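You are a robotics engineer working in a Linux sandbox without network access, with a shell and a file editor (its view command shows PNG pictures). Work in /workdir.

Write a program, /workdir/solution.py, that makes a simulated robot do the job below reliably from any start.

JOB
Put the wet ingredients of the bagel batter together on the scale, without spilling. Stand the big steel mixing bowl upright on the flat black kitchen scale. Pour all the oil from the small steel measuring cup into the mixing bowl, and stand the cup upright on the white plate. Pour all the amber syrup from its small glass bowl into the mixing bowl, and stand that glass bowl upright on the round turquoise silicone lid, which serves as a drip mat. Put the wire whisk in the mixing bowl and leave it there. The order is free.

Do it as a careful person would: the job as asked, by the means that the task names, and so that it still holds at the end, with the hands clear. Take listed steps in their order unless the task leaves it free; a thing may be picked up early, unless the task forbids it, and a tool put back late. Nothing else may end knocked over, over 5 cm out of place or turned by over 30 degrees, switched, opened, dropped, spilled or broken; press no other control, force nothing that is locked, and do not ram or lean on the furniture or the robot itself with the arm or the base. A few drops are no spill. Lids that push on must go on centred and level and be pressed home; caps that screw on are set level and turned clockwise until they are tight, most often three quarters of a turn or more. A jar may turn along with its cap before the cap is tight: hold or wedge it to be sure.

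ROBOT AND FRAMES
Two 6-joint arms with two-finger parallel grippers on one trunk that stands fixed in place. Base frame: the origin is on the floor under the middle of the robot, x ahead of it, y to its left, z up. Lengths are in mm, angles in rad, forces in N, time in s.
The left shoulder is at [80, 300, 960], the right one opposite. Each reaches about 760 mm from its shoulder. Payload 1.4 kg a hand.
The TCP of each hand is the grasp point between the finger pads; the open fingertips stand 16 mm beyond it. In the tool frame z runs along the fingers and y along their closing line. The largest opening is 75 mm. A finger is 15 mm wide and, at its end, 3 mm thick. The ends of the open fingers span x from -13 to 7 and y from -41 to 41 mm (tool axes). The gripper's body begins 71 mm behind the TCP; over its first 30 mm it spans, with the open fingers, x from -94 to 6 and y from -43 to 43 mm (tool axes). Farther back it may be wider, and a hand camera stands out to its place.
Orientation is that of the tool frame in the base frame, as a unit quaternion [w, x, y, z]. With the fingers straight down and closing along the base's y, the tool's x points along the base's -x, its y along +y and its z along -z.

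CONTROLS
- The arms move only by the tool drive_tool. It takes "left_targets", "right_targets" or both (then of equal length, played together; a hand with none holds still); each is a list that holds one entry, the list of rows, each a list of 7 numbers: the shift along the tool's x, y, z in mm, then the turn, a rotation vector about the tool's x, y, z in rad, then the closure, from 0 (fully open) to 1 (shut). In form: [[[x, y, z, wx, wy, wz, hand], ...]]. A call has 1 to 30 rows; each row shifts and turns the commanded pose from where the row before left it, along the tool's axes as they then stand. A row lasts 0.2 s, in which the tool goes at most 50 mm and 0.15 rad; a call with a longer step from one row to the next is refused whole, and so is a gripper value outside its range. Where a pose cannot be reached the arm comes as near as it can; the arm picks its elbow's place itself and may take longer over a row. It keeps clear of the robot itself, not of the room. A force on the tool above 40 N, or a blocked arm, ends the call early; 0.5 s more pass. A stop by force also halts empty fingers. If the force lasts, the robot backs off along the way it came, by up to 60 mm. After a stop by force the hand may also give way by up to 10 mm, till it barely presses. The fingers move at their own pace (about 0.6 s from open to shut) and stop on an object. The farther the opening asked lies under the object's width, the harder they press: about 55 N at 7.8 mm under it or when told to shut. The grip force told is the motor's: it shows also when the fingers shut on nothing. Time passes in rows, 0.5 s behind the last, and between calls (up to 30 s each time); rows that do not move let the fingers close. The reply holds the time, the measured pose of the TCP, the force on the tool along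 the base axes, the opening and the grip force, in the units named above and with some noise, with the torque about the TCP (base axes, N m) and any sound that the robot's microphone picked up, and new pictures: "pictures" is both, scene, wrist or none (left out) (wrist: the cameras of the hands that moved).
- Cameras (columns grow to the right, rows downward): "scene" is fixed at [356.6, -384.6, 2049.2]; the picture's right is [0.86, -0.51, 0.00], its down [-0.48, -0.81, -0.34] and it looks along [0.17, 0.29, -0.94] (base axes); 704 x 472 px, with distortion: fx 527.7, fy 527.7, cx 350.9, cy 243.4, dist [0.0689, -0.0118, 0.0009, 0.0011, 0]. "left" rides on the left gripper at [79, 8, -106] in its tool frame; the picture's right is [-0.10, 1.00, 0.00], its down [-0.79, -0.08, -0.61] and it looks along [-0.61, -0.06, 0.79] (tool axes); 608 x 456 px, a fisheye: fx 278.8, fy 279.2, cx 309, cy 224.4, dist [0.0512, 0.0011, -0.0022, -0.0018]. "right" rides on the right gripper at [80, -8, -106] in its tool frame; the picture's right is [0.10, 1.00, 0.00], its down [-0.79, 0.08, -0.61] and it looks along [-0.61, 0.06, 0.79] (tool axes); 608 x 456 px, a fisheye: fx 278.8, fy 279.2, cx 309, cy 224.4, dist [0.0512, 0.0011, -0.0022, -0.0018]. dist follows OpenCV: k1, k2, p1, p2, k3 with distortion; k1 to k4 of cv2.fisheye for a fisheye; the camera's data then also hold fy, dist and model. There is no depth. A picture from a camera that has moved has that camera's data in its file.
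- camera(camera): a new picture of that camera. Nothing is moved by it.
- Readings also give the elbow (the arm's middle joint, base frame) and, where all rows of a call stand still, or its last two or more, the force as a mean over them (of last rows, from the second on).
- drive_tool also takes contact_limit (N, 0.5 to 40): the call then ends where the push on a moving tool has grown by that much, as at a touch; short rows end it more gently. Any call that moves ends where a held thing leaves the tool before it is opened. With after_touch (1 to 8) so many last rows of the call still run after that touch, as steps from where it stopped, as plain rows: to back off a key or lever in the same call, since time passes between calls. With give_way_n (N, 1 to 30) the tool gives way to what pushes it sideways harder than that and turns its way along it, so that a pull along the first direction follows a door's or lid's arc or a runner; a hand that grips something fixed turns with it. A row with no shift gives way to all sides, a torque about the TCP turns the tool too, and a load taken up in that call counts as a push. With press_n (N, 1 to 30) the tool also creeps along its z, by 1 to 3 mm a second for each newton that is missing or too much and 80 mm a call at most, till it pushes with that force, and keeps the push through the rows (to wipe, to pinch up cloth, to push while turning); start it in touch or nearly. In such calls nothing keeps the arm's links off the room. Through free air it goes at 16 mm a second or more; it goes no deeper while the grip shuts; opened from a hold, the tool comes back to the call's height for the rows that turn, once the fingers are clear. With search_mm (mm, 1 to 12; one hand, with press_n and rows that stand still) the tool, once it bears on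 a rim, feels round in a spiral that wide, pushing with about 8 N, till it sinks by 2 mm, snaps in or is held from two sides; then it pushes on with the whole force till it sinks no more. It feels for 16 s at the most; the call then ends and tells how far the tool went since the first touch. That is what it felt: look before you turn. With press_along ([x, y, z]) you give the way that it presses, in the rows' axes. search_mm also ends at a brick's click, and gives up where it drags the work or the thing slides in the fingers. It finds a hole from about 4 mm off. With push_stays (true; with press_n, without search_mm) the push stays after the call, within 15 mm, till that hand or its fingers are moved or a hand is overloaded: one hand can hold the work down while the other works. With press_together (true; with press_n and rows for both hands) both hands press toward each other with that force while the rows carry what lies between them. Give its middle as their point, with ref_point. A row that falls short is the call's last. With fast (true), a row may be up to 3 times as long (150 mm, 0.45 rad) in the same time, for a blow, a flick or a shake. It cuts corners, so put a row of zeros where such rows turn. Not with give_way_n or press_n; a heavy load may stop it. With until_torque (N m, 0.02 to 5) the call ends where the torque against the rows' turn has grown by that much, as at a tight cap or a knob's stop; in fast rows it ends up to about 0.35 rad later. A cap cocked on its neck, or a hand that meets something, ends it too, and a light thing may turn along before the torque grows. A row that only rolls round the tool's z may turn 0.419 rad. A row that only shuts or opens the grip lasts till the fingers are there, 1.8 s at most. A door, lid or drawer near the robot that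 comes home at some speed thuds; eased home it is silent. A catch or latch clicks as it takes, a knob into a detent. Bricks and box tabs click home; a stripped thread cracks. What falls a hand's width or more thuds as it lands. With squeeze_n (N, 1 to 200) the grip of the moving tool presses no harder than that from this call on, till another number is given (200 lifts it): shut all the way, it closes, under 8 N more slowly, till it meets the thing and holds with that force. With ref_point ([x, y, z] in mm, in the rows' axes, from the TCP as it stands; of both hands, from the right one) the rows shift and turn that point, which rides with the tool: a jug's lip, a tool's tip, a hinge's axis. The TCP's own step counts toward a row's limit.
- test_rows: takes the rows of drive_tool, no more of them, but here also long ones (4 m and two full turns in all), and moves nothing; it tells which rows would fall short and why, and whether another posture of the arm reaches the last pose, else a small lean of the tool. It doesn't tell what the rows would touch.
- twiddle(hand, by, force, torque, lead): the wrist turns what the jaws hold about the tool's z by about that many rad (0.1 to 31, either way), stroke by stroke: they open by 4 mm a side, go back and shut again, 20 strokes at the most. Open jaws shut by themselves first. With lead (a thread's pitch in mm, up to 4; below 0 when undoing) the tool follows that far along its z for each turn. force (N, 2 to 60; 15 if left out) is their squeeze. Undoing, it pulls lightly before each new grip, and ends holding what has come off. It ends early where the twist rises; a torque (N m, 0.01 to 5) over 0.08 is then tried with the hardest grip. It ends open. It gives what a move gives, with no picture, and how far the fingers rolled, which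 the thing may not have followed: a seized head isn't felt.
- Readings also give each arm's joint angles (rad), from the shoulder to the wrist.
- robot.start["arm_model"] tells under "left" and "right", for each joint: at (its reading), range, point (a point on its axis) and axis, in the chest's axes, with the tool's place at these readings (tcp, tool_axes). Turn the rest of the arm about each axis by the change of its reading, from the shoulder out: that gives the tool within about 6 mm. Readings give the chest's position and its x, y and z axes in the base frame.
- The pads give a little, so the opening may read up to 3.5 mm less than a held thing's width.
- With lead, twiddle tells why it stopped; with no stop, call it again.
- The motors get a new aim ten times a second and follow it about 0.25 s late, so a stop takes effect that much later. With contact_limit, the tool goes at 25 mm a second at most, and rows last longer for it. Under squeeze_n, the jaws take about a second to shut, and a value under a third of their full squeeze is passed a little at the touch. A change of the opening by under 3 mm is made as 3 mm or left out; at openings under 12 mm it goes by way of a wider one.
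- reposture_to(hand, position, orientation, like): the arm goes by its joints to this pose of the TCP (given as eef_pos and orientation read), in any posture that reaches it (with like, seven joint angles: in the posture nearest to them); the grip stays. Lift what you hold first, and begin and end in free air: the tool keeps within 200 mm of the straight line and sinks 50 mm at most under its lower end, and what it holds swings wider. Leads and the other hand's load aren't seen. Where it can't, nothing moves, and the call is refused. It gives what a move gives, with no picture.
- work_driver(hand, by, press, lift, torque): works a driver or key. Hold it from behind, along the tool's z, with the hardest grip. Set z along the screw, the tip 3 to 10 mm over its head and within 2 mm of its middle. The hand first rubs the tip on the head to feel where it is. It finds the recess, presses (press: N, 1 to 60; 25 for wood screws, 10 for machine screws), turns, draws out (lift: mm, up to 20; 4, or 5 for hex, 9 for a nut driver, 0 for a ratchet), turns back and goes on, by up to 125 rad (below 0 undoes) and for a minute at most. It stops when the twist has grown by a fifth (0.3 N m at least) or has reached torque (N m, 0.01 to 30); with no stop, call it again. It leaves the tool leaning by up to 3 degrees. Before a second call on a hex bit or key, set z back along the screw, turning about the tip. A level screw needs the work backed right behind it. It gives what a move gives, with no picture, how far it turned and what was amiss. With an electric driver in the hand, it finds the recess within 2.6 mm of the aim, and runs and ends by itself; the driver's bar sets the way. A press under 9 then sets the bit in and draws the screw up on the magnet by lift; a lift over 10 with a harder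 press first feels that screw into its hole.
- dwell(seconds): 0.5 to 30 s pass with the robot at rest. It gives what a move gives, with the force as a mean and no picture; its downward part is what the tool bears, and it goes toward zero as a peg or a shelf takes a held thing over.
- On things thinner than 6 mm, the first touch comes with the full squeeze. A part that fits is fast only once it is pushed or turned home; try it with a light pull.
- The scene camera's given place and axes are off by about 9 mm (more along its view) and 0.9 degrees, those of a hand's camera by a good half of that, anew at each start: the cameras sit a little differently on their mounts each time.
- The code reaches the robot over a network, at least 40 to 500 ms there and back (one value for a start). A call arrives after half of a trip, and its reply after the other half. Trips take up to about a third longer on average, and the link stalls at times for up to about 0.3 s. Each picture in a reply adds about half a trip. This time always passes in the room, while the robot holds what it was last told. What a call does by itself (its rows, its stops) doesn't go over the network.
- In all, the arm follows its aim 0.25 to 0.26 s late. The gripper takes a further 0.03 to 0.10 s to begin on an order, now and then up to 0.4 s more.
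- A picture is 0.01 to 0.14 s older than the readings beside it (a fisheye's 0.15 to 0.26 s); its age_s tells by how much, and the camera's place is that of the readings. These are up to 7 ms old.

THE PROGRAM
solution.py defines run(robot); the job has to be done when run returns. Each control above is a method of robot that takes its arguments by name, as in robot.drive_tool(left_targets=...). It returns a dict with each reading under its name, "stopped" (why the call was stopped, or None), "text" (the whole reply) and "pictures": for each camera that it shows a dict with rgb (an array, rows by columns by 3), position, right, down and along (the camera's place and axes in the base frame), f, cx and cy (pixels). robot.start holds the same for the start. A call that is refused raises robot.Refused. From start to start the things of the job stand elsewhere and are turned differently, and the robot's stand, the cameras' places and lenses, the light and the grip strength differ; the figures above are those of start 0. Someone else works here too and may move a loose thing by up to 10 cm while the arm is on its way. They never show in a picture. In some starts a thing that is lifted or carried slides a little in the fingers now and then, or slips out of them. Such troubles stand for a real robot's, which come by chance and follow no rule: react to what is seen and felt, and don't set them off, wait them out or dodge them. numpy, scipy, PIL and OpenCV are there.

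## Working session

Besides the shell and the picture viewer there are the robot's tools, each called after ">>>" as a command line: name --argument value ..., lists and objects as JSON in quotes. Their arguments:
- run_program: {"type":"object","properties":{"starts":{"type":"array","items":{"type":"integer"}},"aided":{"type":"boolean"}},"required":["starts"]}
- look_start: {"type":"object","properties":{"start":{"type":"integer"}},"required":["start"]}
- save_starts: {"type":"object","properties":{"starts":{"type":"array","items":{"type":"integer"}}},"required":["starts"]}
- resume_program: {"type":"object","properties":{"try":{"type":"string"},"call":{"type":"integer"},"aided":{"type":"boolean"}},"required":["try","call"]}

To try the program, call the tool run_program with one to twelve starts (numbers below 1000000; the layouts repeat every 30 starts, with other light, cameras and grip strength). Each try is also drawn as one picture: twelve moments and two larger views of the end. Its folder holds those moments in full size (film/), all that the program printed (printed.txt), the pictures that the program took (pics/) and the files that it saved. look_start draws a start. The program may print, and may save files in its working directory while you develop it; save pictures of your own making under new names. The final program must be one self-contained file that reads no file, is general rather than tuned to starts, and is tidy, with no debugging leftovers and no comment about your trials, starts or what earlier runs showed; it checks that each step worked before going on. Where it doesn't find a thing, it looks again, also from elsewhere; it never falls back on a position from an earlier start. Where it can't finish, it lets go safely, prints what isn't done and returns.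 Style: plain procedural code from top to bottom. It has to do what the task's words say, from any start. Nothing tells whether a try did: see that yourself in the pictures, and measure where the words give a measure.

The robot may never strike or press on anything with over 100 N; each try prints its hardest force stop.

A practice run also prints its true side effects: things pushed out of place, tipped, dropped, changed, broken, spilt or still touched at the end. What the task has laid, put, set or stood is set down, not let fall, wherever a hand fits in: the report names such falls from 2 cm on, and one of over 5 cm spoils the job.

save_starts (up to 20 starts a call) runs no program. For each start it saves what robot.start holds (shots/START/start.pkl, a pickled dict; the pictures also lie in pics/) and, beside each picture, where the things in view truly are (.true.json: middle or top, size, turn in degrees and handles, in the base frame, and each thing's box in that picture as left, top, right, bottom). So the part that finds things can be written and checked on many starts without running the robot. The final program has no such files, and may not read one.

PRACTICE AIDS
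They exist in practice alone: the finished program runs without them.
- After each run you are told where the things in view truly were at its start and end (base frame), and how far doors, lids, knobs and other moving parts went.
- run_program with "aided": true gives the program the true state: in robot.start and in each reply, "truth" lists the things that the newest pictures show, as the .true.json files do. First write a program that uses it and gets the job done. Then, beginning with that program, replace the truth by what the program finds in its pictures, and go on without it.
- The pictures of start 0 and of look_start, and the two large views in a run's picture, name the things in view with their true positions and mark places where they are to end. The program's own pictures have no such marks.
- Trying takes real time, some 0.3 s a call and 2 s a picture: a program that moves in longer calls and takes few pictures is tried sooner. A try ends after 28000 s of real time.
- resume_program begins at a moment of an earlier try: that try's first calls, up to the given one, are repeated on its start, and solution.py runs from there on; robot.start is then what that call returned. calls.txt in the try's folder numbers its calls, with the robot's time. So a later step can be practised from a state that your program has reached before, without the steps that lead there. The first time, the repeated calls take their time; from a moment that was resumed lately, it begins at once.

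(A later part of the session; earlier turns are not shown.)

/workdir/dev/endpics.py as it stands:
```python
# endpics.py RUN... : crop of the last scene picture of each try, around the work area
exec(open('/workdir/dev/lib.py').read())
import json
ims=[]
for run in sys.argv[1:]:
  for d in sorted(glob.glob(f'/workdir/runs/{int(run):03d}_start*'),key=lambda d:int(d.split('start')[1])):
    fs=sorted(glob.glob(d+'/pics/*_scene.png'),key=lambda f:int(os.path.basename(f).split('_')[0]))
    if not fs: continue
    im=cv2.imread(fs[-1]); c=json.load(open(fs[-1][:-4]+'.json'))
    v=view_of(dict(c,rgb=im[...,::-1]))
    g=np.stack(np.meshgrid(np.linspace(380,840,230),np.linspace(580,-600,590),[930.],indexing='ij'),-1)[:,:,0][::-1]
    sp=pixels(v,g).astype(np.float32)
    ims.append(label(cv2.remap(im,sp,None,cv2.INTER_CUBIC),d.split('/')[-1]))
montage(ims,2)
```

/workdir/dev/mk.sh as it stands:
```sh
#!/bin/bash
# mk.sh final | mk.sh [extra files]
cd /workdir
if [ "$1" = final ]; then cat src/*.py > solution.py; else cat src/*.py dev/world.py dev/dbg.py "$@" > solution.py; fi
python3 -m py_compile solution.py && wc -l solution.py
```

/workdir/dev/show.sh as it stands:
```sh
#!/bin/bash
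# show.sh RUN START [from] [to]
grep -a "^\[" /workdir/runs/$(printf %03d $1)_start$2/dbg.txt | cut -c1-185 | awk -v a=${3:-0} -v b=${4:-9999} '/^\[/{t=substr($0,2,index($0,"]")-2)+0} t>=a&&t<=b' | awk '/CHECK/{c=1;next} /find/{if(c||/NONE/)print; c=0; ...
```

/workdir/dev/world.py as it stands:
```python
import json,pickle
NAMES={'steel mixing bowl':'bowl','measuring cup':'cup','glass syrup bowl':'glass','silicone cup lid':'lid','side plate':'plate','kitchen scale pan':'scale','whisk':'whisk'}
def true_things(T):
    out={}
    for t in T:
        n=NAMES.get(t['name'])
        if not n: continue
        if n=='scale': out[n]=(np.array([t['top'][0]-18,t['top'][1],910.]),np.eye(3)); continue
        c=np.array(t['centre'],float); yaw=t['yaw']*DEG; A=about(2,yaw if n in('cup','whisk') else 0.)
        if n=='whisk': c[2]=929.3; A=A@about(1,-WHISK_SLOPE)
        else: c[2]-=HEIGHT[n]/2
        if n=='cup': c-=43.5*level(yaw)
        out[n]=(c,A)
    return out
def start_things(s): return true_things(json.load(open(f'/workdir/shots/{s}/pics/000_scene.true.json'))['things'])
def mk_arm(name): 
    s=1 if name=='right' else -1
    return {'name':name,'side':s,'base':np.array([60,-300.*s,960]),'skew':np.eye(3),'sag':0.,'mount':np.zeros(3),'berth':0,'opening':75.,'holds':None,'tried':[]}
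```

>>> run_program --starts '[374,73]' --aided true

```text
start 374: the program ran to its end; ended at 170 s after 71 calls; force stops 0; side effects: none; picture: runs/083_start374/film.png
truly, at the start (base frame, mm): steel mixing bowl middle [510.0, -320.0, 972.0], turned -90.0 degrees; kitchen scale pan top [628.0, -60.0, 928.0], turned -90.0 degrees; measuring cup middle [732.0, 160.0, 936.0], turned 0.0 degrees; side plate middle [477.0, 322.0, 920.0], turned 76.0 degrees; glass syrup bowl middle [723.0, -257.0, 935.0], turned -20.0 degrees; silicone cup lid middle [708.0, -388.0, 920.0], turned -1.0 degrees; whisk middle [440.0, -50.0, 937.0], turned 90.0 degrees; baking unit top drawer middle [609.0, 250.0, 723.0], slid to 0.0 (shut 0.0, open 380.0)
truly, at the end (base frame, mm): steel mixing bowl middle [639.0, -59.0, 990.0], turned -73.0 degrees; kitchen scale pan top [628.0, -60.0, 928.0], turned -90.0 degrees; measuring cup middle [732.0, 160.0, 936.0], turned 0.0 degrees; side plate middle [477.0, 322.0, 920.0], turned 76.0 degrees; glass syrup bowl middle [723.0, -257.0, 935.0], turned -20.0 degrees; silicone cup lid middle [708.0, -388.0, 920.0], turned -1.0 degrees; whisk middle [440.0, -50.0, 937.0], turned 90.0 degrees
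truly, parts that move: baking unit top drawer slides from 0 (shut) to 380 (open) mm: 0 at the start, 0 to 0 on the way, 0 at the end; kitchen scale tare button slides from 0 (shut) to 2 (open) mm: -0 at the start, -0 to -0 on the way, -0 at the end; bowl cupboard drawer slides from 0 (shut) to 380 (open) mm: 0 at the start, 0 to 0 on the way, 0 at the end
[66] Setback: probe: no way
[66] Setback: probe: no way
[66] Setback: probe: no way
[66] Setback: probe: no way
[66] Setback: probe: no way
[169] All four steps are done.

start 73: the program ran to its end; ended at 253 s after 105 calls; force stops 0; side effects: none; picture: runs/083_start73/film.png
truly, at the start (base frame, mm): steel mixing bowl middle [512.0, -244.0, 972.0], turned 90.0 degrees; kitchen scale pan top [628.0, 40.0, 928.0], turned -90.0 degrees; measuring cup middle [732.0, 260.0, 936.0], turned 0.0 degrees; side plate middle [538.0, 332.0, 920.0], turned -90.0 degrees; glass syrup bowl middle [717.0, -110.0, 935.0], turned -101.0 degrees; silicone cup lid middle [729.0, -273.0, 920.0], turned 171.0 degrees; whisk middle [440.0, 50.0, 937.0], turned 90.0 degrees; baking unit top drawer middle [609.0, 350.0, 723.0], slid to 0.0 (shut 0.0, open 380.0); bowl cupboard drawer middle [609.0, -275.0, 734.0], slid to 0.0 (shut 0.0, open 380.0); kitchen scale tare button middle [524.0, -15.0, 929.0], slid to -0.0 (shut 0.0, open 2.0); kitchen scale middle [610.0, 40.0, 919.0], turned -90.0 degrees
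truly, at the end (base frame, mm): steel mixing bowl middle [632.0, 35.0, 990.0], turned 36.0 degrees; kitchen scale pan top [628.0, 40.0, 928.0], turned -90.0 degrees; measuring cup middle [732.0, 260.0, 936.0], turned 0.0 degrees; side plate middle [538.0, 332.0, 920.0], turned -90.0 degrees; glass syrup bowl middle [717.0, -110.0, 935.0], turned -101.0 degrees; silicone cup lid middle [729.0, -273.0, 920.0], turned 171.0 degrees; whisk middle [440.0, 50.0, 937.0], turned 90.0 degrees
truly, parts that move: baking unit top drawer slides from 0 (shut) to 380 (open) mm: 0 at the start, 0 to 0 on the way, 0 at the end; bowl cupboard drawer slides from 0 (shut) to 380 (open) mm: 0 at the start, 0 to 0 on the way, 0 at the end; kitchen scale tare button slides from 0 (shut) to 2 (open) mm: -0 at the start, -0 to -0 on the way, -0 at the end
[72] Setback: probe: no way
[72] Setback: probe: no way
[72] Setback: probe: no way
[72] Setback: probe: no way
[72] Setback: probe: no way
[253] All four steps are done.
```

```bash
cd /workdir && dev/mk.sh final && cmp solution.py old/final_v23.py && R=$(ls runs | tail -1 | cut -c1-3 | sed 's/^0//') && for s in 374 73; do echo == $s; dev/show.sh $R $s 60 | cut -c1-150 | grep -v "find"; done
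```

```text
1477 solution.py
== 374
[ 60.6]   lower 4 calls, left -1.3 lag -1.0
[ 65.8]   hold bowl 0.64 w 6.1 d 26 change [-5. -2.  6.] [-0. -1. -0.] eb [-6. -0.  6.] after [-0. -6.  6.] tilt 2->3 {'yaw': -94.0, 'tilt': 3, : [966
[ 65.8] PUT right call 27
[ 65.8] PRINT Setback: probe: no way
[ 65.8] PUT right call 28
[ 65.8] PRINT Setback: probe: no way
[ 65.8] PUT right call 29
[ 65.8] PRINT Setback: probe: no way
[ 65.8] PRINT Setback: probe: no way
[ 65.8] PRINT Setback: probe: no way
[ 76.3]   lower 3 calls, left 123.9 lag -10.4
[ 78.5] LET_GO right call 34
[ 78.5]   width 6.1
[ 87.3]   ** TRUE MOVE bowl [ 10.  -2. -65.] to [ 497. -328.  910.] {'yaw': -88.0, 'tilt': 0, : [910.0, 1035.0]}
[ 87.3] TAKE bowl call 39
[ 87.3] GRIP bowl 4.4 right -1 [-126.   33.   -0.   -0.]
[111.3]   sight bowl 0.60 shift [-9.  4.  0.] skew [-2.1  1.8 -4. ] sag 3.1 err [-12.  -4.   0.]
[124.5]   settle 1 calls, off [-0.6 -0.4  0.5] 0.3 deg
[130.6]   settle 4 calls, off [ 0.3  0.1 -1.5] 0.2 deg
[135.8]   lower 4 calls, left 1.0 lag 1.1
[140.9]   hold bowl 0.63 w 12.8 d 23 change [ -8. -38. -18.] [  8.  -2. -10.] eb [  9.  20. -23.] after [  1. -12.   3.] tilt 4->10 {'yaw': -98.0, 'ti
[140.9] PUT right call 57
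[149.8]   settle 2 calls, off [ 0.   1.6 -2.1] 0.3 deg
[149.8]   hold bowl 0.68 w 12.8 d 23 change [ 2.  6. -3.] [-1.  2.  0.] eb [ 0. -0.  5.] after [-6.  3.  4.] tilt 5->3 {'yaw': -72.0, 'tilt': 3, : [96
[149.8] PROBE wrong height
[156.3]   settle 3 calls, off [ 4.6  3.7 19.1] 3.3 deg
[156.3]   lower 0 calls, left 44.0 lag 35.3
[158.1] LET_GO right call 66
[158.1]   width 12.6
[169.3]   ** TRUE MOVE bowl [ 18.   4. -45.] to [639. -59. 928.] {'yaw': -73.0, 'tilt': 0, : [928.0, 1053.0]}
[169.3] PRINT All four steps are done.
== 73
[ 62.1]   settle 4 calls, off [ 1.1 -1.5  0.2] 0.3 deg
[ 67.2]   lower 4 calls, left -2.3 lag -0.9
[ 72.3]   hold bowl 0.65 w 13.6 d 29 change [ -8. -16.  -8.] [ 5. -3. -6.] eb [ -9.  22. -17.] after [-6. 10. -1.] tilt 3->7 {'yaw': 87.0, 'tilt': 8, 
[ 72.3] PUT right call 28
[ 72.3] PRINT Setback: probe: no way
[ 72.3] PUT right call 29
[ 72.3] PRINT Setback: probe: no way
[ 72.3] PUT right call 30
[ 72.3] PRINT Setback: probe: no way
[ 72.3] PRINT Setback: probe: no way
[ 72.3] PRINT Setback: probe: no way
[ 86.2]   lower 5 calls, left 90.1 lag 6.6
[ 87.4] LET_GO right call 37
[ 87.4]   width 13.6
[ 96.5]   ** TRUE MOVE bowl [ 20.  -3. -89.] to [ 507. -258.  910.] {'yaw': 78.0, 'tilt': 0, : [910.0, 1035.0]}
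[ 96.5] TAKE bowl call 42
[ 96.5] GRIP bowl 4.5 right 1 [119.  33.  -0.   0.]
[121.9]   sight bowl 0.54 shift [  4. -17.   0.] skew [2.7 0.7 3.9] sag 5.4 err [-9. -7.  0.]
[134.9]   settle 1 calls, off [-1.1 -0.4 -1.2] 0.3 deg
[137.7]   settle 1 calls, off [ 0.9 -0.1 -1.1] 0.1 deg
[143.8]   lower 5 calls, left 0.9 lag 6.6
[148.9]   hold bowl 0.66 w 5.9 d 24 change [-3. 10.  5.] [-3. -5.  0.] eb [  1. -14.  11.] after [ 3. -3. 13.] tilt 5->8 {'yaw': 83.0, 'tilt': 6, : [9
[148.9] PUT right call 58
[160.5]   settle 4 calls, off [-0.3  2.3 -0.2] 0.1 deg
[160.5]   hold bowl 0.61 w 5.9 d 21 change [ -4. -44.   5.] [ 4. -0. -6.] eb [ 7. 22. 41.] after [ -8. -16.  23.] tilt 6->4 {'yaw': 33.0, 'tilt': 3, :
[160.5] PROBE wrong height
[166.0]   settle 2 calls, off [ 9.1  2.7 32.8] 5.8 deg
[167.8]   lower 1 calls, left 53.2 lag 50.5
[170.1] LET_GO right call 69
[170.1]   width 5.9
[179.9]   ** TRUE MOVE bowl [ 54.  53. -24.] to [668.  60. 928.] {'yaw': 30.0, 'tilt': 0, : [928.0, 1053.0]}
[179.9] TAKE bowl call 74
[179.9] GRIP bowl 6.6 left -1 [-98.  33.  -0.   0.]
[202.8]   sight bowl 0.54 shift [12. 19.  0.] skew [ 1.6 -1.3  2.6] sag 1.8 err [4. 5. 0.]
[214.5]   settle 1 calls, off [-0.4 -0.4  0.3] 0.2 deg
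[216.9]   settle 1 calls, off [-0.3 -0.1  0.1] 0.4 deg
[222.0]   lower 4 calls, left -2.8 lag 5.2
[227.2]   hold bowl 0.66 w 7.8 d 26 change [-2.  9.  6.] [-2.  1.  2.] eb [-6.  1. 11.] after [-2. 10.  6.] tilt 4->7 {'yaw': 39.0, 'tilt': 7, : [956.
[227.2] PUT left call 89
[232.8]   settle 2 calls, off [-1.  -1.2 -2.3] 0.6 deg
[232.8]   hold bowl 0.63 w 7.8 d 26 change [1. 6. 2.] [-1.  0.  2.] eb [8. 2. 6.] after [9. 7. 2.] tilt 5->5 {'yaw': 34.0, 'tilt': 6, : [959.0, 1122.0
[236.4]   settle 2 calls, off [ 0.6 -1.9  0.4] 0.6 deg
[240.8]   lower 4 calls, left 1.0 lag -28.9
[243.2] LET_GO left call 100
[243.2]   width 7.8
[252.7]   ** TRUE MOVE bowl [  9.  -8. -50.] to [632.  35. 928.] {'yaw': 36.0, 'tilt': 0, : [928.0, 1053.0]}
[252.7] PRINT All four steps are done.
```

>>> run_program --starts '[391,393,397,400,403,404,405,406,411,413,416,417]'

```text
start 391: the program ran to its end; ended at 627 s after 228 calls; force stops 0; side effects: none; picture: runs/084_start391/film.png
truly, at the start (base frame, mm): steel mixing bowl middle [485.0, -458.0, 972.0], turned -5.0 degrees; kitchen scale pan top [628.0, -160.0, 928.0], turned -90.0 degrees; measuring cup middle [732.0, 60.0, 936.0], turned 0.0 degrees; side plate middle [506.0, 142.0, 920.0], turned -172.0 degrees; glass syrup bowl middle [796.0, -257.0, 935.0], turned -153.0 degrees; silicone cup lid middle [734.0, -445.0, 920.0], turned -4.0 degrees; whisk middle [440.0, -150.0, 937.0], turned 90.0 degrees; baking unit top drawer middle [609.0, 150.0, 723.0], slid to 0.0 (shut 0.0, open 380.0); bowl cupboard drawer middle [609.0, -475.0, 734.0], slid to 0.0 (shut 0.0, open 380.0)
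truly, at the end (base frame, mm): steel mixing bowl middle [622.0, -166.0, 990.0], turned -9.0 degrees; kitchen scale pan top [628.0, -160.0, 928.0], turned -90.0 degrees; measuring cup middle [551.0, 135.0, 942.0], turned -11.0 degrees; side plate middle [506.0, 142.0, 920.0], turned -172.0 degrees; glass syrup bowl middle [725.0, -449.0, 955.0], turned 166.0 degrees; silicone cup lid middle [736.0, -445.0, 920.0], turned -4.0 degrees; whisk middle [597.0, -117.0, 1023.0], turned -66.0 degrees
truly, parts that move: baking unit top drawer slides from 0 (shut) to 380 (open) mm: 0 at the start, 0 to 0 on the way, 0 at the end; bowl cupboard drawer slides from 0 (shut) to 380 (open) mm: 0 at the start, 0 to 0 on the way, 0 at the end; kitchen scale tare button slides from 0 (shut) to 2 (open) mm: -0 at the start, -0 to -0 on the way, -0 at the end
All four steps are done.

start 393: the simulator could not run this start; take another

start 397: the program ran to its end; ended at 575 s after 197 calls; force stops 0; side effects: none; picture: runs/084_start397/film.png
truly, at the start (base frame, mm): steel mixing bowl middle [510.0, -320.0, 972.0], turned -90.0 degrees; kitchen scale pan top [628.0, -60.0, 928.0], turned -90.0 degrees; measuring cup middle [732.0, 160.0, 936.0], turned 0.0 degrees; side plate middle [491.0, 325.0, 920.0], turned -32.0 degrees; glass syrup bowl middle [801.0, -219.0, 935.0], turned -14.0 degrees; silicone cup lid middle [720.0, -350.0, 920.0], turned -90.0 degrees; whisk middle [412.0, -18.0, 937.0], turned 93.0 degrees; baking unit top drawer middle [609.0, 250.0, 723.0], slid to 0.0 (shut 0.0, open 380.0)
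truly, at the end (base frame, mm): steel mixing bowl middle [630.0, -59.0, 990.0], turned -87.0 degrees; kitchen scale pan top [628.0, -60.0, 928.0], turned -90.0 degrees; measuring cup middle [529.0, 307.0, 942.0], turned -28.0 degrees; side plate middle [491.0, 325.0, 920.0], turned -32.0 degrees; glass syrup bowl middle [721.0, -352.0, 955.0], turned 0.0 degrees; silicone cup lid middle [723.0, -350.0, 920.0], turned -90.0 degrees; whisk middle [628.0, -115.0, 1023.0], turned 86.0 degrees
truly, parts that move: baking unit top drawer slides from 0 (shut) to 380 (open) mm: 0 at the start, 0 to 0 on the way, 0 at the end; kitchen scale tare button slides from 0 (shut) to 2 (open) mm: -0 at the start, -0 to -0 on the way, -0 at the end; bowl cupboard drawer slides from 0 (shut) to 380 (open) mm: 0 at the start, 0 to 0 on the way, 0 at the end
All four steps are done.

start 400: the program ran to its end; ended at 622 s after 241 calls; force stops 0; side effects: none; picture: runs/084_start400/film.png
truly, at the start (base frame, mm): steel mixing bowl middle [510.0, -420.0, 972.0], turned -90.0 degrees; kitchen scale pan top [628.0, -160.0, 928.0], turned -90.0 degrees; measuring cup middle [732.0, 60.0, 936.0], turned 0.0 degrees; side plate middle [458.0, 202.0, 920.0], turned -83.0 degrees; glass syrup bowl middle [808.0, -283.0, 935.0], turned -8.0 degrees; silicone cup lid middle [713.0, -436.0, 920.0], turned 94.0 degrees; whisk middle [440.0, -150.0, 937.0], turned 90.0 degrees; baking unit top drawer middle [609.0, 150.0, 723.0], slid to 0.0 (shut 0.0, open 380.0); bowl cupboard drawer middle [609.0, -475.0, 734.0], slid to 0.0 (shut 0.0, open 380.0)
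truly, at the end (base frame, mm): steel mixing bowl middle [633.0, -155.0, 990.0], turned -56.0 degrees; kitchen scale pan top [628.0, -160.0, 928.0], turned -90.0 degrees; measuring cup middle [495.0, 194.0, 942.0], turned -9.0 degrees; side plate middle [458.0, 202.0, 920.0], turned -83.0 degrees; glass syrup bowl middle [716.0, -437.0, 955.0], turned -38.0 degrees; silicone cup lid middle [714.0, -436.0, 920.0], turned 94.0 degrees; whisk middle [631.0, -209.0, 1023.0], turned 85.0 degrees
truly, parts that move: baking unit top drawer slides from 0 (shut) to 380 (open) mm: 0 at the start, 0 to 0 on the way, 0 at the end; bowl cupboard drawer slides from 0 (shut) to 380 (open) mm: 0 at the start, 0 to 0 on the way, 0 at the end; kitchen scale tare button slides from 0 (shut) to 2 (open) mm: -0 at the start, -0 to -0 on the way, -0 at the end
Setback: the bowl has been moved
All four steps are done.

start 403: the program ran to its end; ended at 548 s after 196 calls; force stops 0; side effects: none; picture: runs/084_start403/film.png
truly, at the start (base frame, mm): steel mixing bowl middle [512.0, -244.0, 972.0], turned 90.0 degrees; kitchen scale pan top [628.0, 40.0, 928.0], turned -90.0 degrees; measuring cup middle [732.0, 260.0, 936.0], turned 0.0 degrees; side plate middle [538.0, 332.0, 920.0], turned -90.0 degrees; glass syrup bowl middle [717.0, -110.0, 935.0], turned -101.0 degrees; silicone cup lid middle [729.0, -273.0, 920.0], turned 171.0 degrees; whisk middle [440.0, 50.0, 937.0], turned 90.0 degrees; baking unit top drawer middle [609.0, 350.0, 723.0], slid to 0.0 (shut 0.0, open 380.0); bowl cupboard drawer middle [609.0, -275.0, 734.0], slid to 0.0 (shut 0.0, open 380.0); kitchen scale tare button middle [524.0, -15.0, 929.0], slid to -0.0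 (shut 0.0, open 2.0); kitchen scale middle [610.0, 40.0, 919.0], turned -90.0 degrees
truly, at the end (base frame, mm): steel mixing bowl middle [648.0, 47.0, 990.0], turned 94.0 degrees; kitchen scale pan top [628.0, 40.0, 928.0], turned -90.0 degrees; measuring cup middle [568.0, 307.0, 942.0], turned -32.0 degrees; side plate middle [538.0, 332.0, 920.0], turned -90.0 degrees; glass syrup bowl middle [717.0, -267.0, 955.0], turned -135.0 degrees; silicone cup lid middle [730.0, -273.0, 920.0], turned 171.0 degrees; whisk middle [613.0, 9.0, 1026.0], turned 39.0 degrees
truly, parts that move: baking unit top drawer slides from 0 (shut) to 380 (open) mm: 0 at the start, 0 to 0 on the way, 0 at the end; bowl cupboard drawer slides from 0 (shut) to 380 (open) mm: 0 at the start, 0 to 0 on the way, 0 at the end; kitchen scale tare button slides from 0 (shut) to 2 (open) mm: -0 at the start, -0 to -0 on the way, -0 at the end
Setback: the whisk does not show where it was
All four steps are done.

start 404: the program ran to its end; ended at 548 s after 195 calls; force stops 0; side effects: none; picture: runs/084_start404/film.png
truly, at the start (base frame, mm): steel mixing bowl middle [510.0, -320.0, 972.0], turned -90.0 degrees; kitchen scale pan top [628.0, -60.0, 928.0], turned -90.0 degrees; measuring cup middle [732.0, 160.0, 936.0], turned 0.0 degrees; side plate middle [477.0, 322.0, 920.0], turned 76.0 degrees; glass syrup bowl middle [723.0, -257.0, 935.0], turned -20.0 degrees; silicone cup lid middle [708.0, -388.0, 920.0], turned -1.0 degrees; whisk middle [440.0, -50.0, 937.0], turned 90.0 degrees; baking unit top drawer middle [609.0, 250.0, 723.0], slid to 0.0 (shut 0.0, open 380.0)
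truly, at the end (base frame, mm): steel mixing bowl middle [633.0, -63.0, 990.0], turned -34.0 degrees; kitchen scale pan top [628.0, -60.0, 928.0], turned -90.0 degrees; measuring cup middle [522.0, 318.0, 942.0], turned -12.0 degrees; side plate middle [477.0, 322.0, 920.0], turned 77.0 degrees; glass syrup bowl middle [700.0, -385.0, 955.0], turned -56.0 degrees; silicone cup lid middle [709.0, -388.0, 920.0], turned -1.0 degrees; whisk middle [623.0, -119.0, 1024.0], turned 91.0 degrees
truly, parts that move: baking unit top drawer slides from 0 (shut) to 380 (open) mm: 0 at the start, 0 to 0 on the way, 0 at the end; kitchen scale tare button slides from 0 (shut) to 2 (open) mm: -0 at the start, -0 to -0 on the way, -0 at the end; bowl cupboard drawer slides from 0 (shut) to 380 (open) mm: 0 at the start, 0 to 0 on the way, 0 at the end
All four steps are done.

start 405: the program ran to its end; ended at 637 s after 213 calls; force stops 0; side effects: none; picture: runs/084_start405/film.png
truly, at the start (base frame, mm): steel mixing bowl middle [488.0, -287.0, 972.0], turned -170.0 degrees; kitchen scale pan top [628.0, 40.0, 928.0], turned -90.0 degrees; measuring cup middle [732.0, 260.0, 936.0], turned 0.0 degrees; side plate middle [504.0, 365.0, 920.0], turned 9.0 degrees; glass syrup bowl middle [725.0, -119.0, 935.0], turned -37.0 degrees; silicone cup lid middle [720.0, -250.0, 920.0], turned -90.0 degrees; whisk middle [440.0, 50.0, 937.0], turned 90.0 degrees; kitchen scale tare button middle [524.0, -15.0, 929.0], slid to -0.0 (shut 0.0, open 2.0); kitchen scale middle [610.0, 40.0, 919.0], turned -90.0 degrees; baking unit top drawer middle [609.0, 350.0, 723.0], slid to 0.0 (shut 0.0, open 380.0)
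truly, at the end (base frame, mm): steel mixing bowl middle [626.0, 49.0, 990.0], turned 179.0 degrees; kitchen scale pan top [628.0, 40.0, 928.0], turned -90.0 degrees; measuring cup middle [539.0, 362.0, 942.0], turned -10.0 degrees; side plate middle [504.0, 365.0, 920.0], turned 9.0 degrees; glass syrup bowl middle [713.0, -256.0, 955.0], turned -33.0 degrees; silicone cup lid middle [720.0, -250.0, 920.0], turned -90.0 degrees; whisk middle [597.0, 2.0, 1023.0], turned 51.0 degrees
truly, parts that move: kitchen scale tare button slides from 0 (shut) to 2 (open) mm: -0 at the start, -0 to -0 on the way, -0 at the end; baking unit top drawer slides from 0 (shut) to 380 (open) mm: 0 at the start, 0 to 0 on the way, 0 at the end; bowl cupboard drawer slides from 0 (shut) to 380 (open) mm: 0 at the start, 0 to 0 on the way, 0 at the end
Setback: the right arm: stopped in row 8 (right hand): the held thing left the tool; the commanded pose is now the measured one
All four steps are done.

start 406: the program ran to its end; ended at 525 s after 201 calls; force stops 0; side effects: none; picture: runs/084_start406/film.png
truly, at the start (base frame, mm): steel mixing bowl middle [510.0, -170.0, 972.0], turned -90.0 degrees; kitchen scale pan top [628.0, 90.0, 928.0], turned -90.0 degrees; measuring cup middle [732.0, 310.0, 936.0], turned 0.0 degrees; side plate middle [492.0, 416.0, 920.0], turned 59.0 degrees; glass syrup bowl middle [700.0, -90.0, 935.0], turned -90.0 degrees; silicone cup lid middle [725.0, -270.0, 920.0], turned -179.0 degrees; whisk middle [440.0, 100.0, 937.0], turned 90.0 degrees; kitchen scale tare button middle [524.0, 35.0, 929.0], slid to -0.0 (shut 0.0, open 2.0); baking unit top drawer middle [609.0, 400.0, 723.0], slid to 0.0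 (shut 0.0, open 380.0); kitchen scale middle [610.0, 90.0, 919.0], turned -90.0 degrees; bowl cupboard drawer middle [609.0, -225.0, 734.0], slid to 0.0 (shut 0.0, open 380.0)
truly, at the end (base frame, mm): steel mixing bowl middle [632.0, 96.0, 990.0], turned -61.0 degrees; kitchen scale pan top [628.0, 90.0, 928.0], turned -90.0 degrees; measuring cup middle [531.0, 409.0, 942.0], turned -6.0 degrees; side plate middle [492.0, 416.0, 920.0], turned 59.0 degrees; glass syrup bowl middle [719.0, -273.0, 955.0], turned -109.0 degrees; silicone cup lid middle [727.0, -270.0, 920.0], turned -179.0 degrees; whisk middle [604.0, 47.0, 1023.0], turned 49.0 degrees
truly, parts that move: kitchen scale tare button slides from 0 (shut) to 2 (open) mm: -0 at the start, -0 to -0 on the way, -0 at the end; baking unit top drawer slides from 0 (shut) to 380 (open) mm: 0 at the start, 0 to 0 on the way, 0 at the end; bowl cupboard drawer slides from 0 (shut) to 380 (open) mm: 0 at the start, 0 to 0 on the way, 0 at the end
All four steps are done.

start 411: the program ran to its end; ended at 544 s after 191 calls; force stops 0; side effects: none; picture: runs/084_start411/film.png
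truly, at the start (base frame, mm): steel mixing bowl middle [510.0, -220.0, 972.0], turned -90.0 degrees; kitchen scale pan top [628.0, 40.0, 928.0], turned -90.0 degrees; measuring cup middle [732.0, 260.0, 936.0], turned 0.0 degrees; side plate middle [494.0, 351.0, 920.0], turned -18.0 degrees; glass syrup bowl middle [740.0, -109.0, 935.0], turned 12.0 degrees; silicone cup lid middle [726.0, -246.0, 920.0], turned 0.0 degrees; whisk middle [440.0, 50.0, 937.0], turned 90.0 degrees; baking unit top drawer middle [609.0, 350.0, 723.0], slid to 0.0 (shut 0.0, open 380.0); bowl cupboard drawer middle [609.0, -275.0, 734.0], slid to 0.0 (shut 0.0, open 380.0); kitchen scale tare button middle [524.0, -15.0, 929.0], slid to -0.0 (shut 0.0, open 2.0); kitchen scale middle [610.0, 40.0, 919.0], turned -90.0 degrees
truly, at the end (base frame, mm): steel mixing bowl middle [636.0, 42.0, 990.0], turned -79.0 degrees; kitchen scale pan top [628.0, 40.0, 928.0], turned -90.0 degrees; measuring cup middle [535.0, 346.0, 942.0], turned -11.0 degrees; side plate middle [494.0, 351.0, 920.0], turned -18.0 degrees; glass syrup bowl middle [725.0, -250.0, 955.0], turned 12.0 degrees; silicone cup lid middle [729.0, -246.0, 920.0], turned -1.0 degrees; whisk middle [632.0, -13.0, 1024.0], turned 84.0 degrees
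truly, parts that move: baking unit top drawer slides from 0 (shut) to 380 (open) mm: 0 at the start, 0 to 0 on the way, 0 at the end; bowl cupboard drawer slides from 0 (shut) to 380 (open) mm: 0 at the start, 0 to 0 on the way, 0 at the end; kitchen scale tare button slides from 0 (shut) to 2 (open) mm: -0 at the start, -0 to -0 on the way, -0 at the end
All four steps are done.

start 413: the program ran to its end; ended at 713 s after 244 calls; force stops 0; side effects: none; picture: runs/084_start413/film.png
truly, at the start (base frame, mm): steel mixing bowl middle [516.0, -244.0, 972.0], turned 92.0 degrees; kitchen scale pan top [628.0, 40.0, 928.0], turned -90.0 degrees; measuring cup middle [732.0, 260.0, 936.0], turned 0.0 degrees; side plate middle [516.0, 347.0, 920.0], turned 6.0 degrees; glass syrup bowl middle [802.0, -112.0, 935.0], turned -23.0 degrees; silicone cup lid middle [727.0, -368.0, 920.0], turned -88.0 degrees; whisk middle [440.0, 50.0, 937.0], turned 90.0 degrees; baking unit top drawer middle [609.0, 350.0, 723.0], slid to 0.0 (shut 0.0, open 380.0); bowl cupboard drawer middle [609.0, -275.0, 734.0], slid to 0.0 (shut 0.0, open 380.0); kitchen scale tare button middle [524.0, -15.0, 929.0], slid to -0.0 (shut 0.0, open 2.0); kitchen scale middle [610.0, 40.0, 919.0], turned -90.0 degrees
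truly, at the end (base frame, mm): steel mixing bowl middle [629.0, 35.0, 990.0], turned 96.0 degrees; kitchen scale pan top [628.0, 40.0, 928.0], turned -90.0 degrees; measuring cup middle [557.0, 328.0, 942.0], turned -29.0 degrees; side plate middle [516.0, 347.0, 920.0], turned 6.0 degrees; glass syrup bowl middle [722.0, -373.0, 955.0], turned -36.0 degrees; silicone cup lid middle [727.0, -368.0, 920.0], turned -88.0 degrees; whisk middle [612.0, -20.0, 1028.0], turned 94.0 degrees
truly, parts that move: baking unit top drawer slides from 0 (shut) to 380 (open) mm: 0 at the start, 0 to 0 on the way, 0 at the end; bowl cupboard drawer slides from 0 (shut) to 380 (open) mm: 0 at the start, 0 to 0 on the way, 0 at the end; kitchen scale tare button slides from 0 (shut) to 2 (open) mm: -0 at the start, -0 to -0 on the way, -0 at the end
Setback: the bowl hangs by its very edge
Setback: the right arm: stopped in row 7 (right hand): the held thing left the tool; the commanded pose is now the measured one
Setback: the fingers missed the bowl
All four steps are done.

start 416: the program ran to its end; ended at 665 s after 263 calls; force stops 0; side effects: none; picture: runs/084_start416/film.png
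truly, at the start (base frame, mm): steel mixing bowl middle [492.0, -509.0, 972.0], turned -174.0 degrees; kitchen scale pan top [628.0, -160.0, 928.0], turned -90.0 degrees; measuring cup middle [732.0, 60.0, 936.0], turned 0.0 degrees; side plate middle [504.0, 192.0, 920.0], turned -166.0 degrees; glass syrup bowl middle [786.0, -263.0, 935.0], turned 16.0 degrees; silicone cup lid middle [719.0, -502.0, 920.0], turned -96.0 degrees; whisk middle [440.0, -150.0, 937.0], turned 90.0 degrees; baking unit top drawer middle [609.0, 150.0, 723.0], slid to 0.0 (shut 0.0, open 380.0); bowl cupboard drawer middle [609.0, -475.0, 734.0], slid to 0.0 (shut 0.0, open 380.0)
truly, at the end (base frame, mm): steel mixing bowl middle [625.0, -161.0, 990.0], turned 97.0 degrees; kitchen scale pan top [628.0, -160.0, 928.0], turned -90.0 degrees; measuring cup middle [538.0, 179.0, 942.0], turned -18.0 degrees; side plate middle [504.0, 192.0, 920.0], turned -166.0 degrees; glass syrup bowl middle [712.0, -501.0, 955.0], turned -17.0 degrees; silicone cup lid middle [720.0, -502.0, 920.0], turned -96.0 degrees; whisk middle [621.0, -216.0, 1024.0], turned 90.0 degrees
truly, parts that move: baking unit top drawer slides from 0 (shut) to 380 (open) mm: 0 at the start, 0 to 0 on the way, 0 at the end; bowl cupboard drawer slides from 0 (shut) to 380 (open) mm: 0 at the start, 0 to 0 on the way, 0 at the end; kitchen scale tare button slides from 0 (shut) to 2 (open) mm: -0 at the start, -0 to -0 on the way, -0 at the end
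Setback: the right arm: stopped in row 8 (right hand): the held thing left the tool; the commanded pose is now the measured one
All four steps are done.

start 417: the program ran to its end; ended at 500 s after 193 calls; force stops 0; side effects: none; picture: runs/084_start417/film.png
truly, at the start (base frame, mm): steel mixing bowl middle [510.0, -320.0, 972.0], turned -90.0 degrees; kitchen scale pan top [628.0, -60.0, 928.0], turned -90.0 degrees; measuring cup middle [732.0, 160.0, 936.0], turned 0.0 degrees; side plate middle [488.0, 249.0, 920.0], turned 62.0 degrees; glass syrup bowl middle [714.0, -223.0, 935.0], turned 128.0 degrees; silicone cup lid middle [728.0, -414.0, 920.0], turned -80.0 degrees; whisk middle [440.0, -50.0, 937.0], turned 90.0 degrees; baking unit top drawer middle [609.0, 250.0, 723.0], slid to 0.0 (shut 0.0, open 380.0)
truly, at the end (base frame, mm): steel mixing bowl middle [629.0, -58.0, 990.0], turned -94.0 degrees; kitchen scale pan top [628.0, -60.0, 928.0], turned -90.0 degrees; measuring cup middle [533.0, 229.0, 942.0], turned -24.0 degrees; side plate middle [488.0, 249.0, 920.0], turned 62.0 degrees; glass syrup bowl middle [723.0, -419.0, 955.0], turned 85.0 degrees; silicone cup lid middle [729.0, -414.0, 920.0], turned -80.0 degrees; whisk middle [619.0, -114.0, 1025.0], turned 93.0 degrees
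truly, parts that move: baking unit top drawer slides from 0 (shut) to 380 (open) mm: 0 at the start, 0 to 0 on the way, 0 at the end; kitchen scale tare button slides from 0 (shut) to 2 (open) mm: -0 at the start, -0 to -0 on the way, -0 at the end; bowl cupboard drawer slides from 0 (shut) to 380 (open) mm: 0 at the start, 0 to 0 on the way, 0 at the end
All four steps are done.
```

```bash
cd /workdir && cmp solution.py old/final_v23.py && echo same && python3 dev/endpics.py 84; ls runs | grep 084; for n in 405 413 416; do echo == $n; cat runs/084_start$n/printed.txt; done
```

```text
same
084_start391
084_start397
084_start400
084_start403
084_start404
084_start405
084_start406
084_start411
084_start413
084_start416
084_start417
== 405
Setback: the right arm: stopped in row 8 (right hand): the held thing left the tool; the commanded pose is now the measured one
All four steps are done.
== 413
Setback: the bowl hangs by its very edge
Setback: the right arm: stopped in row 7 (right hand): the held thing left the tool; the commanded pose is now the measured one
Setback: the fingers missed the bowl
All four steps are done.
== 416
Setback: the right arm: stopped in row 8 (right hand): the held thing left the tool; the commanded pose is now the measured one
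All four steps are done.
```

View /workdir/dev/m0.png

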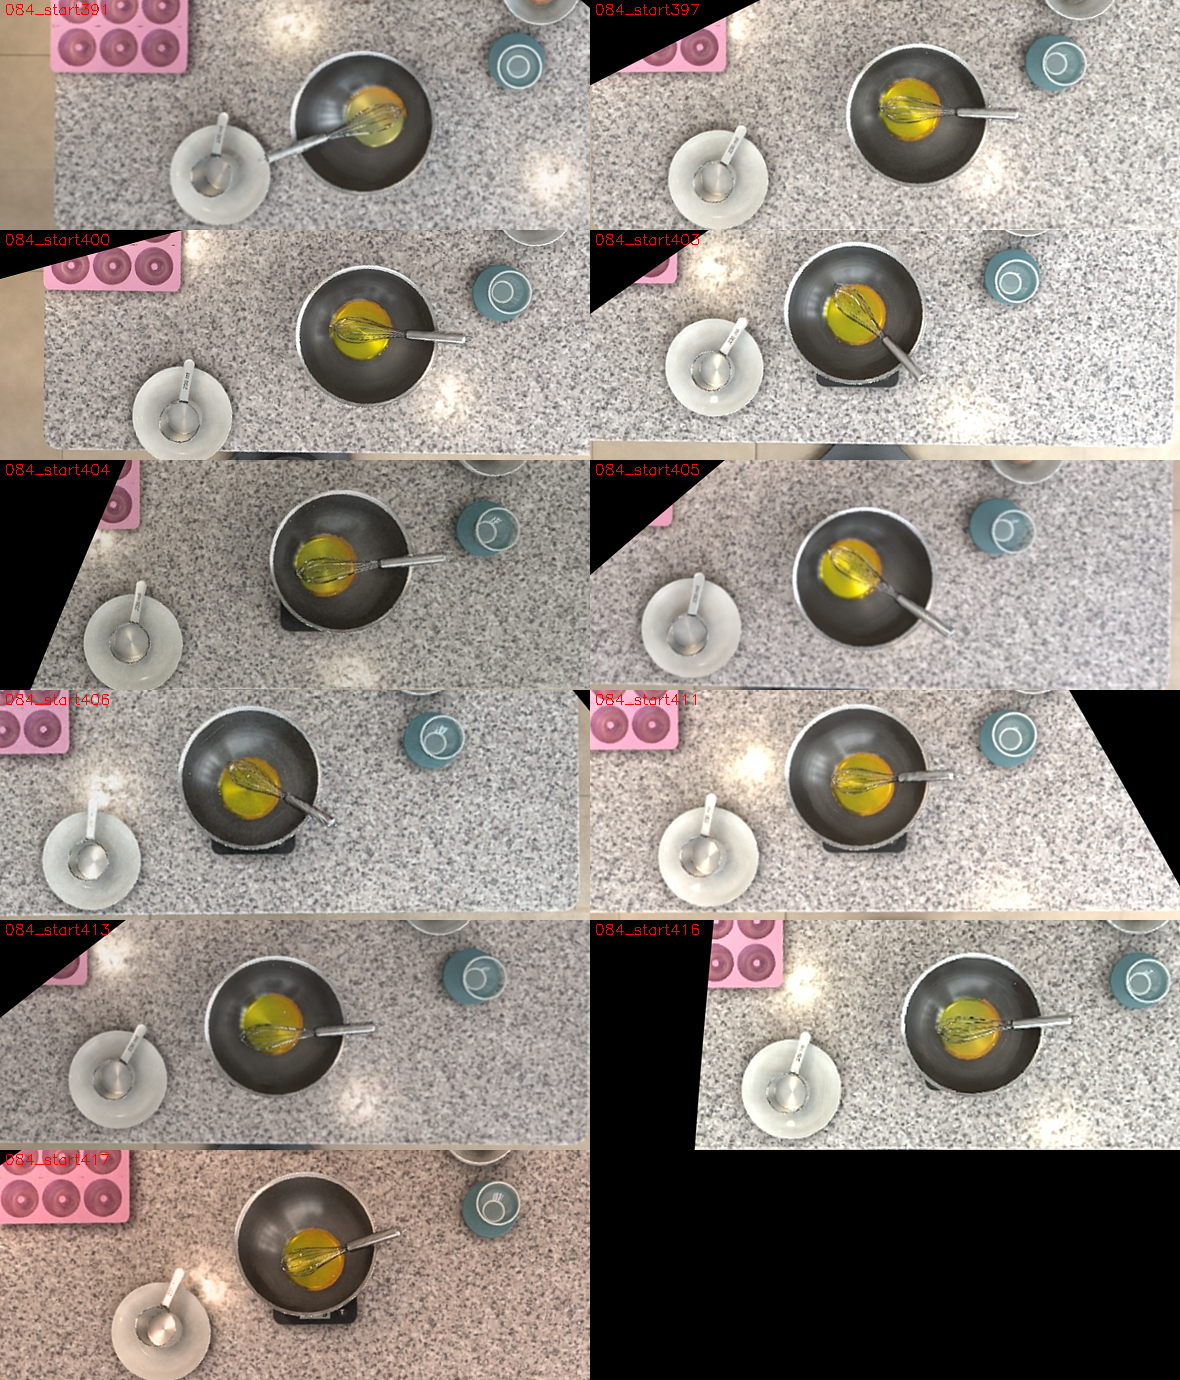

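```bash
cd /workdir && for n in 405 413 416; do echo == $n; ls runs/084_start$n; grep -n -i -B6 -A4 "left the tool" runs/084_start$n/calls.txt | cut -c1-220; done; cat dev/seq.py
```

```text
== 405
calls.txt
film
film.png
pics
printed.txt
solution.py
== 413
calls.txt
film
film.png
pics
printed.txt
solution.py
== 416
calls.txt
film
film.png
pics
printed.txt
solution.py
# seq.py RUN START first last [cam] : crops of the scene pictures (or whole wrist pictures) of a try
exec(open('/workdir/dev/lib.py').read())
import json
run,s,a,b=map(int,sys.argv[1:5]); cam=sys.argv[5] if len(sys.argv)>5 else 'scene'
d=f'/workdir/runs/{run:03d}_start{s}'
fs=[f for f in sorted(glob.glob(d+f'/pics/*_{cam}.png'),key=lambda f:int(os.path.basename(f).split('_')[0])) if a<=int(os.path.basename(f).split('_')[0])<=b]
ims=[]
for f in fs:
    im=cv2.imread(f)
    if cam=='scene':
        v=view_of(dict(json.load(open(f[:-4]+'.json')),rgb=im[...,::-1]))
        g=np.stack(np.meshgrid(np.linspace(340,880,270),np.linspace(580,-600,590),[930.],indexing='ij'),-1)[:,:,0][::-1]
        im=cv2.remap(im,pixels(v,g).astype(np.float32),None,cv2.INTER_CUBIC)
    ims.append(label(im,os.path.basename(f)))
print(len(ims)); montage(ims,2,sys.argv[6] if len(sys.argv)>6 else '/workdir/dev/m0.png')
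```

```bash
cd /workdir && for n in 405 413 416; do echo == $n; wc -l runs/084_start$n/calls.txt; head -5 runs/084_start$n/calls.txt | cut -c1-250; grep -n -i "stop\|left the\|held" runs/084_start$n/calls.txt | cut -c1-250; ls runs/084_start$n/pics | grep png | tr '\n' ' '; echo; done
```

```text
== 405
213 runs/084_start405/calls.txt
1 4.8 s drive_tool
2 5.9 s drive_tool
3 6.8 s drive_tool
4 9.5 s drive_tool
5 10.3 s drive_tool
000_left.png 000_right.png 000_scene.png 004_left.png 006_left.png 013_right.png 016_scene.png 017_scene.png 022_scene.png 023_right.png 027_scene.png 037_scene.png 038_scene.png 047_scene.png 050_left.png 054_scene.png 058_scene.png 059_right.png 063_scene.png 076_scene.png 077_scene.png 080_scene.png 093_scene.png 094_scene.png 098_scene.png 099_right.png 102_scene.png 103_right.png 112_right.png 113_scene.png 116_scene.png 124_scene.png 126_scene.png 127_right.png 128_right.png 131_scene.png 132_right.png 133_right.png 148_scene.png 152_scene.png 153_left.png 155_scene.png 156_left.png 166_left.png 167_scene.png 169_scene.png 177_scene.png 179_scene.png 180_left.png 181_left.png 184_scene.png 185_left.png 186_left.png 196_scene.png 199_left.png 203_left.png 209_left.png 216_scene.png 217_left.png 220_scene.png 236_scene.png 
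== 413
244 runs/084_start413/calls.txt
1 5.1 s drive_tool
2 6.3 s drive_tool
3 7.3 s drive_tool
4 8.9 s drive_tool
5 9.9 s reposture_to
000_left.png 000_right.png 000_scene.png 004_left.png 010_right.png 013_scene.png 014_scene.png 019_scene.png 020_right.png 024_scene.png 034_scene.png 046_scene.png 047_scene.png 051_scene.png 052_right.png 056_scene.png 074_scene.png 075_scene.png 079_scene.png 080_left.png 084_scene.png 094_scene.png 095_scene.png 099_scene.png 112_scene.png 113_scene.png 117_scene.png 118_right.png 121_scene.png 122_right.png 137_right.png 138_scene.png 141_scene.png 149_scene.png 151_scene.png 152_right.png 153_right.png 160_scene.png 161_right.png 162_right.png 174_scene.png 177_scene.png 178_left.png 181_scene.png 182_left.png 191_left.png 192_scene.png 195_scene.png 203_scene.png 205_scene.png 206_left.png 207_left.png 210_scene.png 211_left.png 212_left.png 223_scene.png 226_right.png 229_right.png 240_right.png 247_scene.png 248_right.png 251_scene.png 268_scene.png 
== 416
263 runs/084_start416/calls.txt
1 5.0 s drive_tool
2 6.0 s drive_tool
3 6.9 s drive_tool
4 9.7 s drive_tool
5 10.5 s drive_tool
000_left.png 000_right.png 000_scene.png 004_left.png 006_left.png 013_right.png 016_scene.png 017_scene.png 022_scene.png 023_right.png 027_scene.png 037_scene.png 038_scene.png 044_scene.png 059_scene.png 063_scene.png 064_right.png 072_scene.png 073_right.png 091_right.png 092_scene.png 096_scene.png 105_scene.png 107_scene.png 108_right.png 109_right.png 112_scene.png 113_right.png 114_right.png 128_scene.png 132_scene.png 133_right.png 135_scene.png 150_scene.png 151_scene.png 154_scene.png 170_scene.png 174_scene.png 175_left.png 178_scene.png 179_left.png 189_left.png 190_scene.png 193_scene.png 201_scene.png 203_scene.png 204_left.png 205_left.png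 208_scene.png 209_left.png 210_left.png 220_scene.png 223_right.png 227_right.png 237_right.png 249_scene.png 252_right.png 255_right.png 262_right.png 269_scene.png 270_right.png 274_scene.png 291_scene.png 
```

```bash
cd /workdir && python3 dev/seq.py 84 405 0 100 scene dev/m405.png; python3 dev/seq.py 84 413 0 115 scene dev/m413.png; python3 dev/seq.py 84 416 0 300 scene dev/m416.png
```

```text
17
19
35
```

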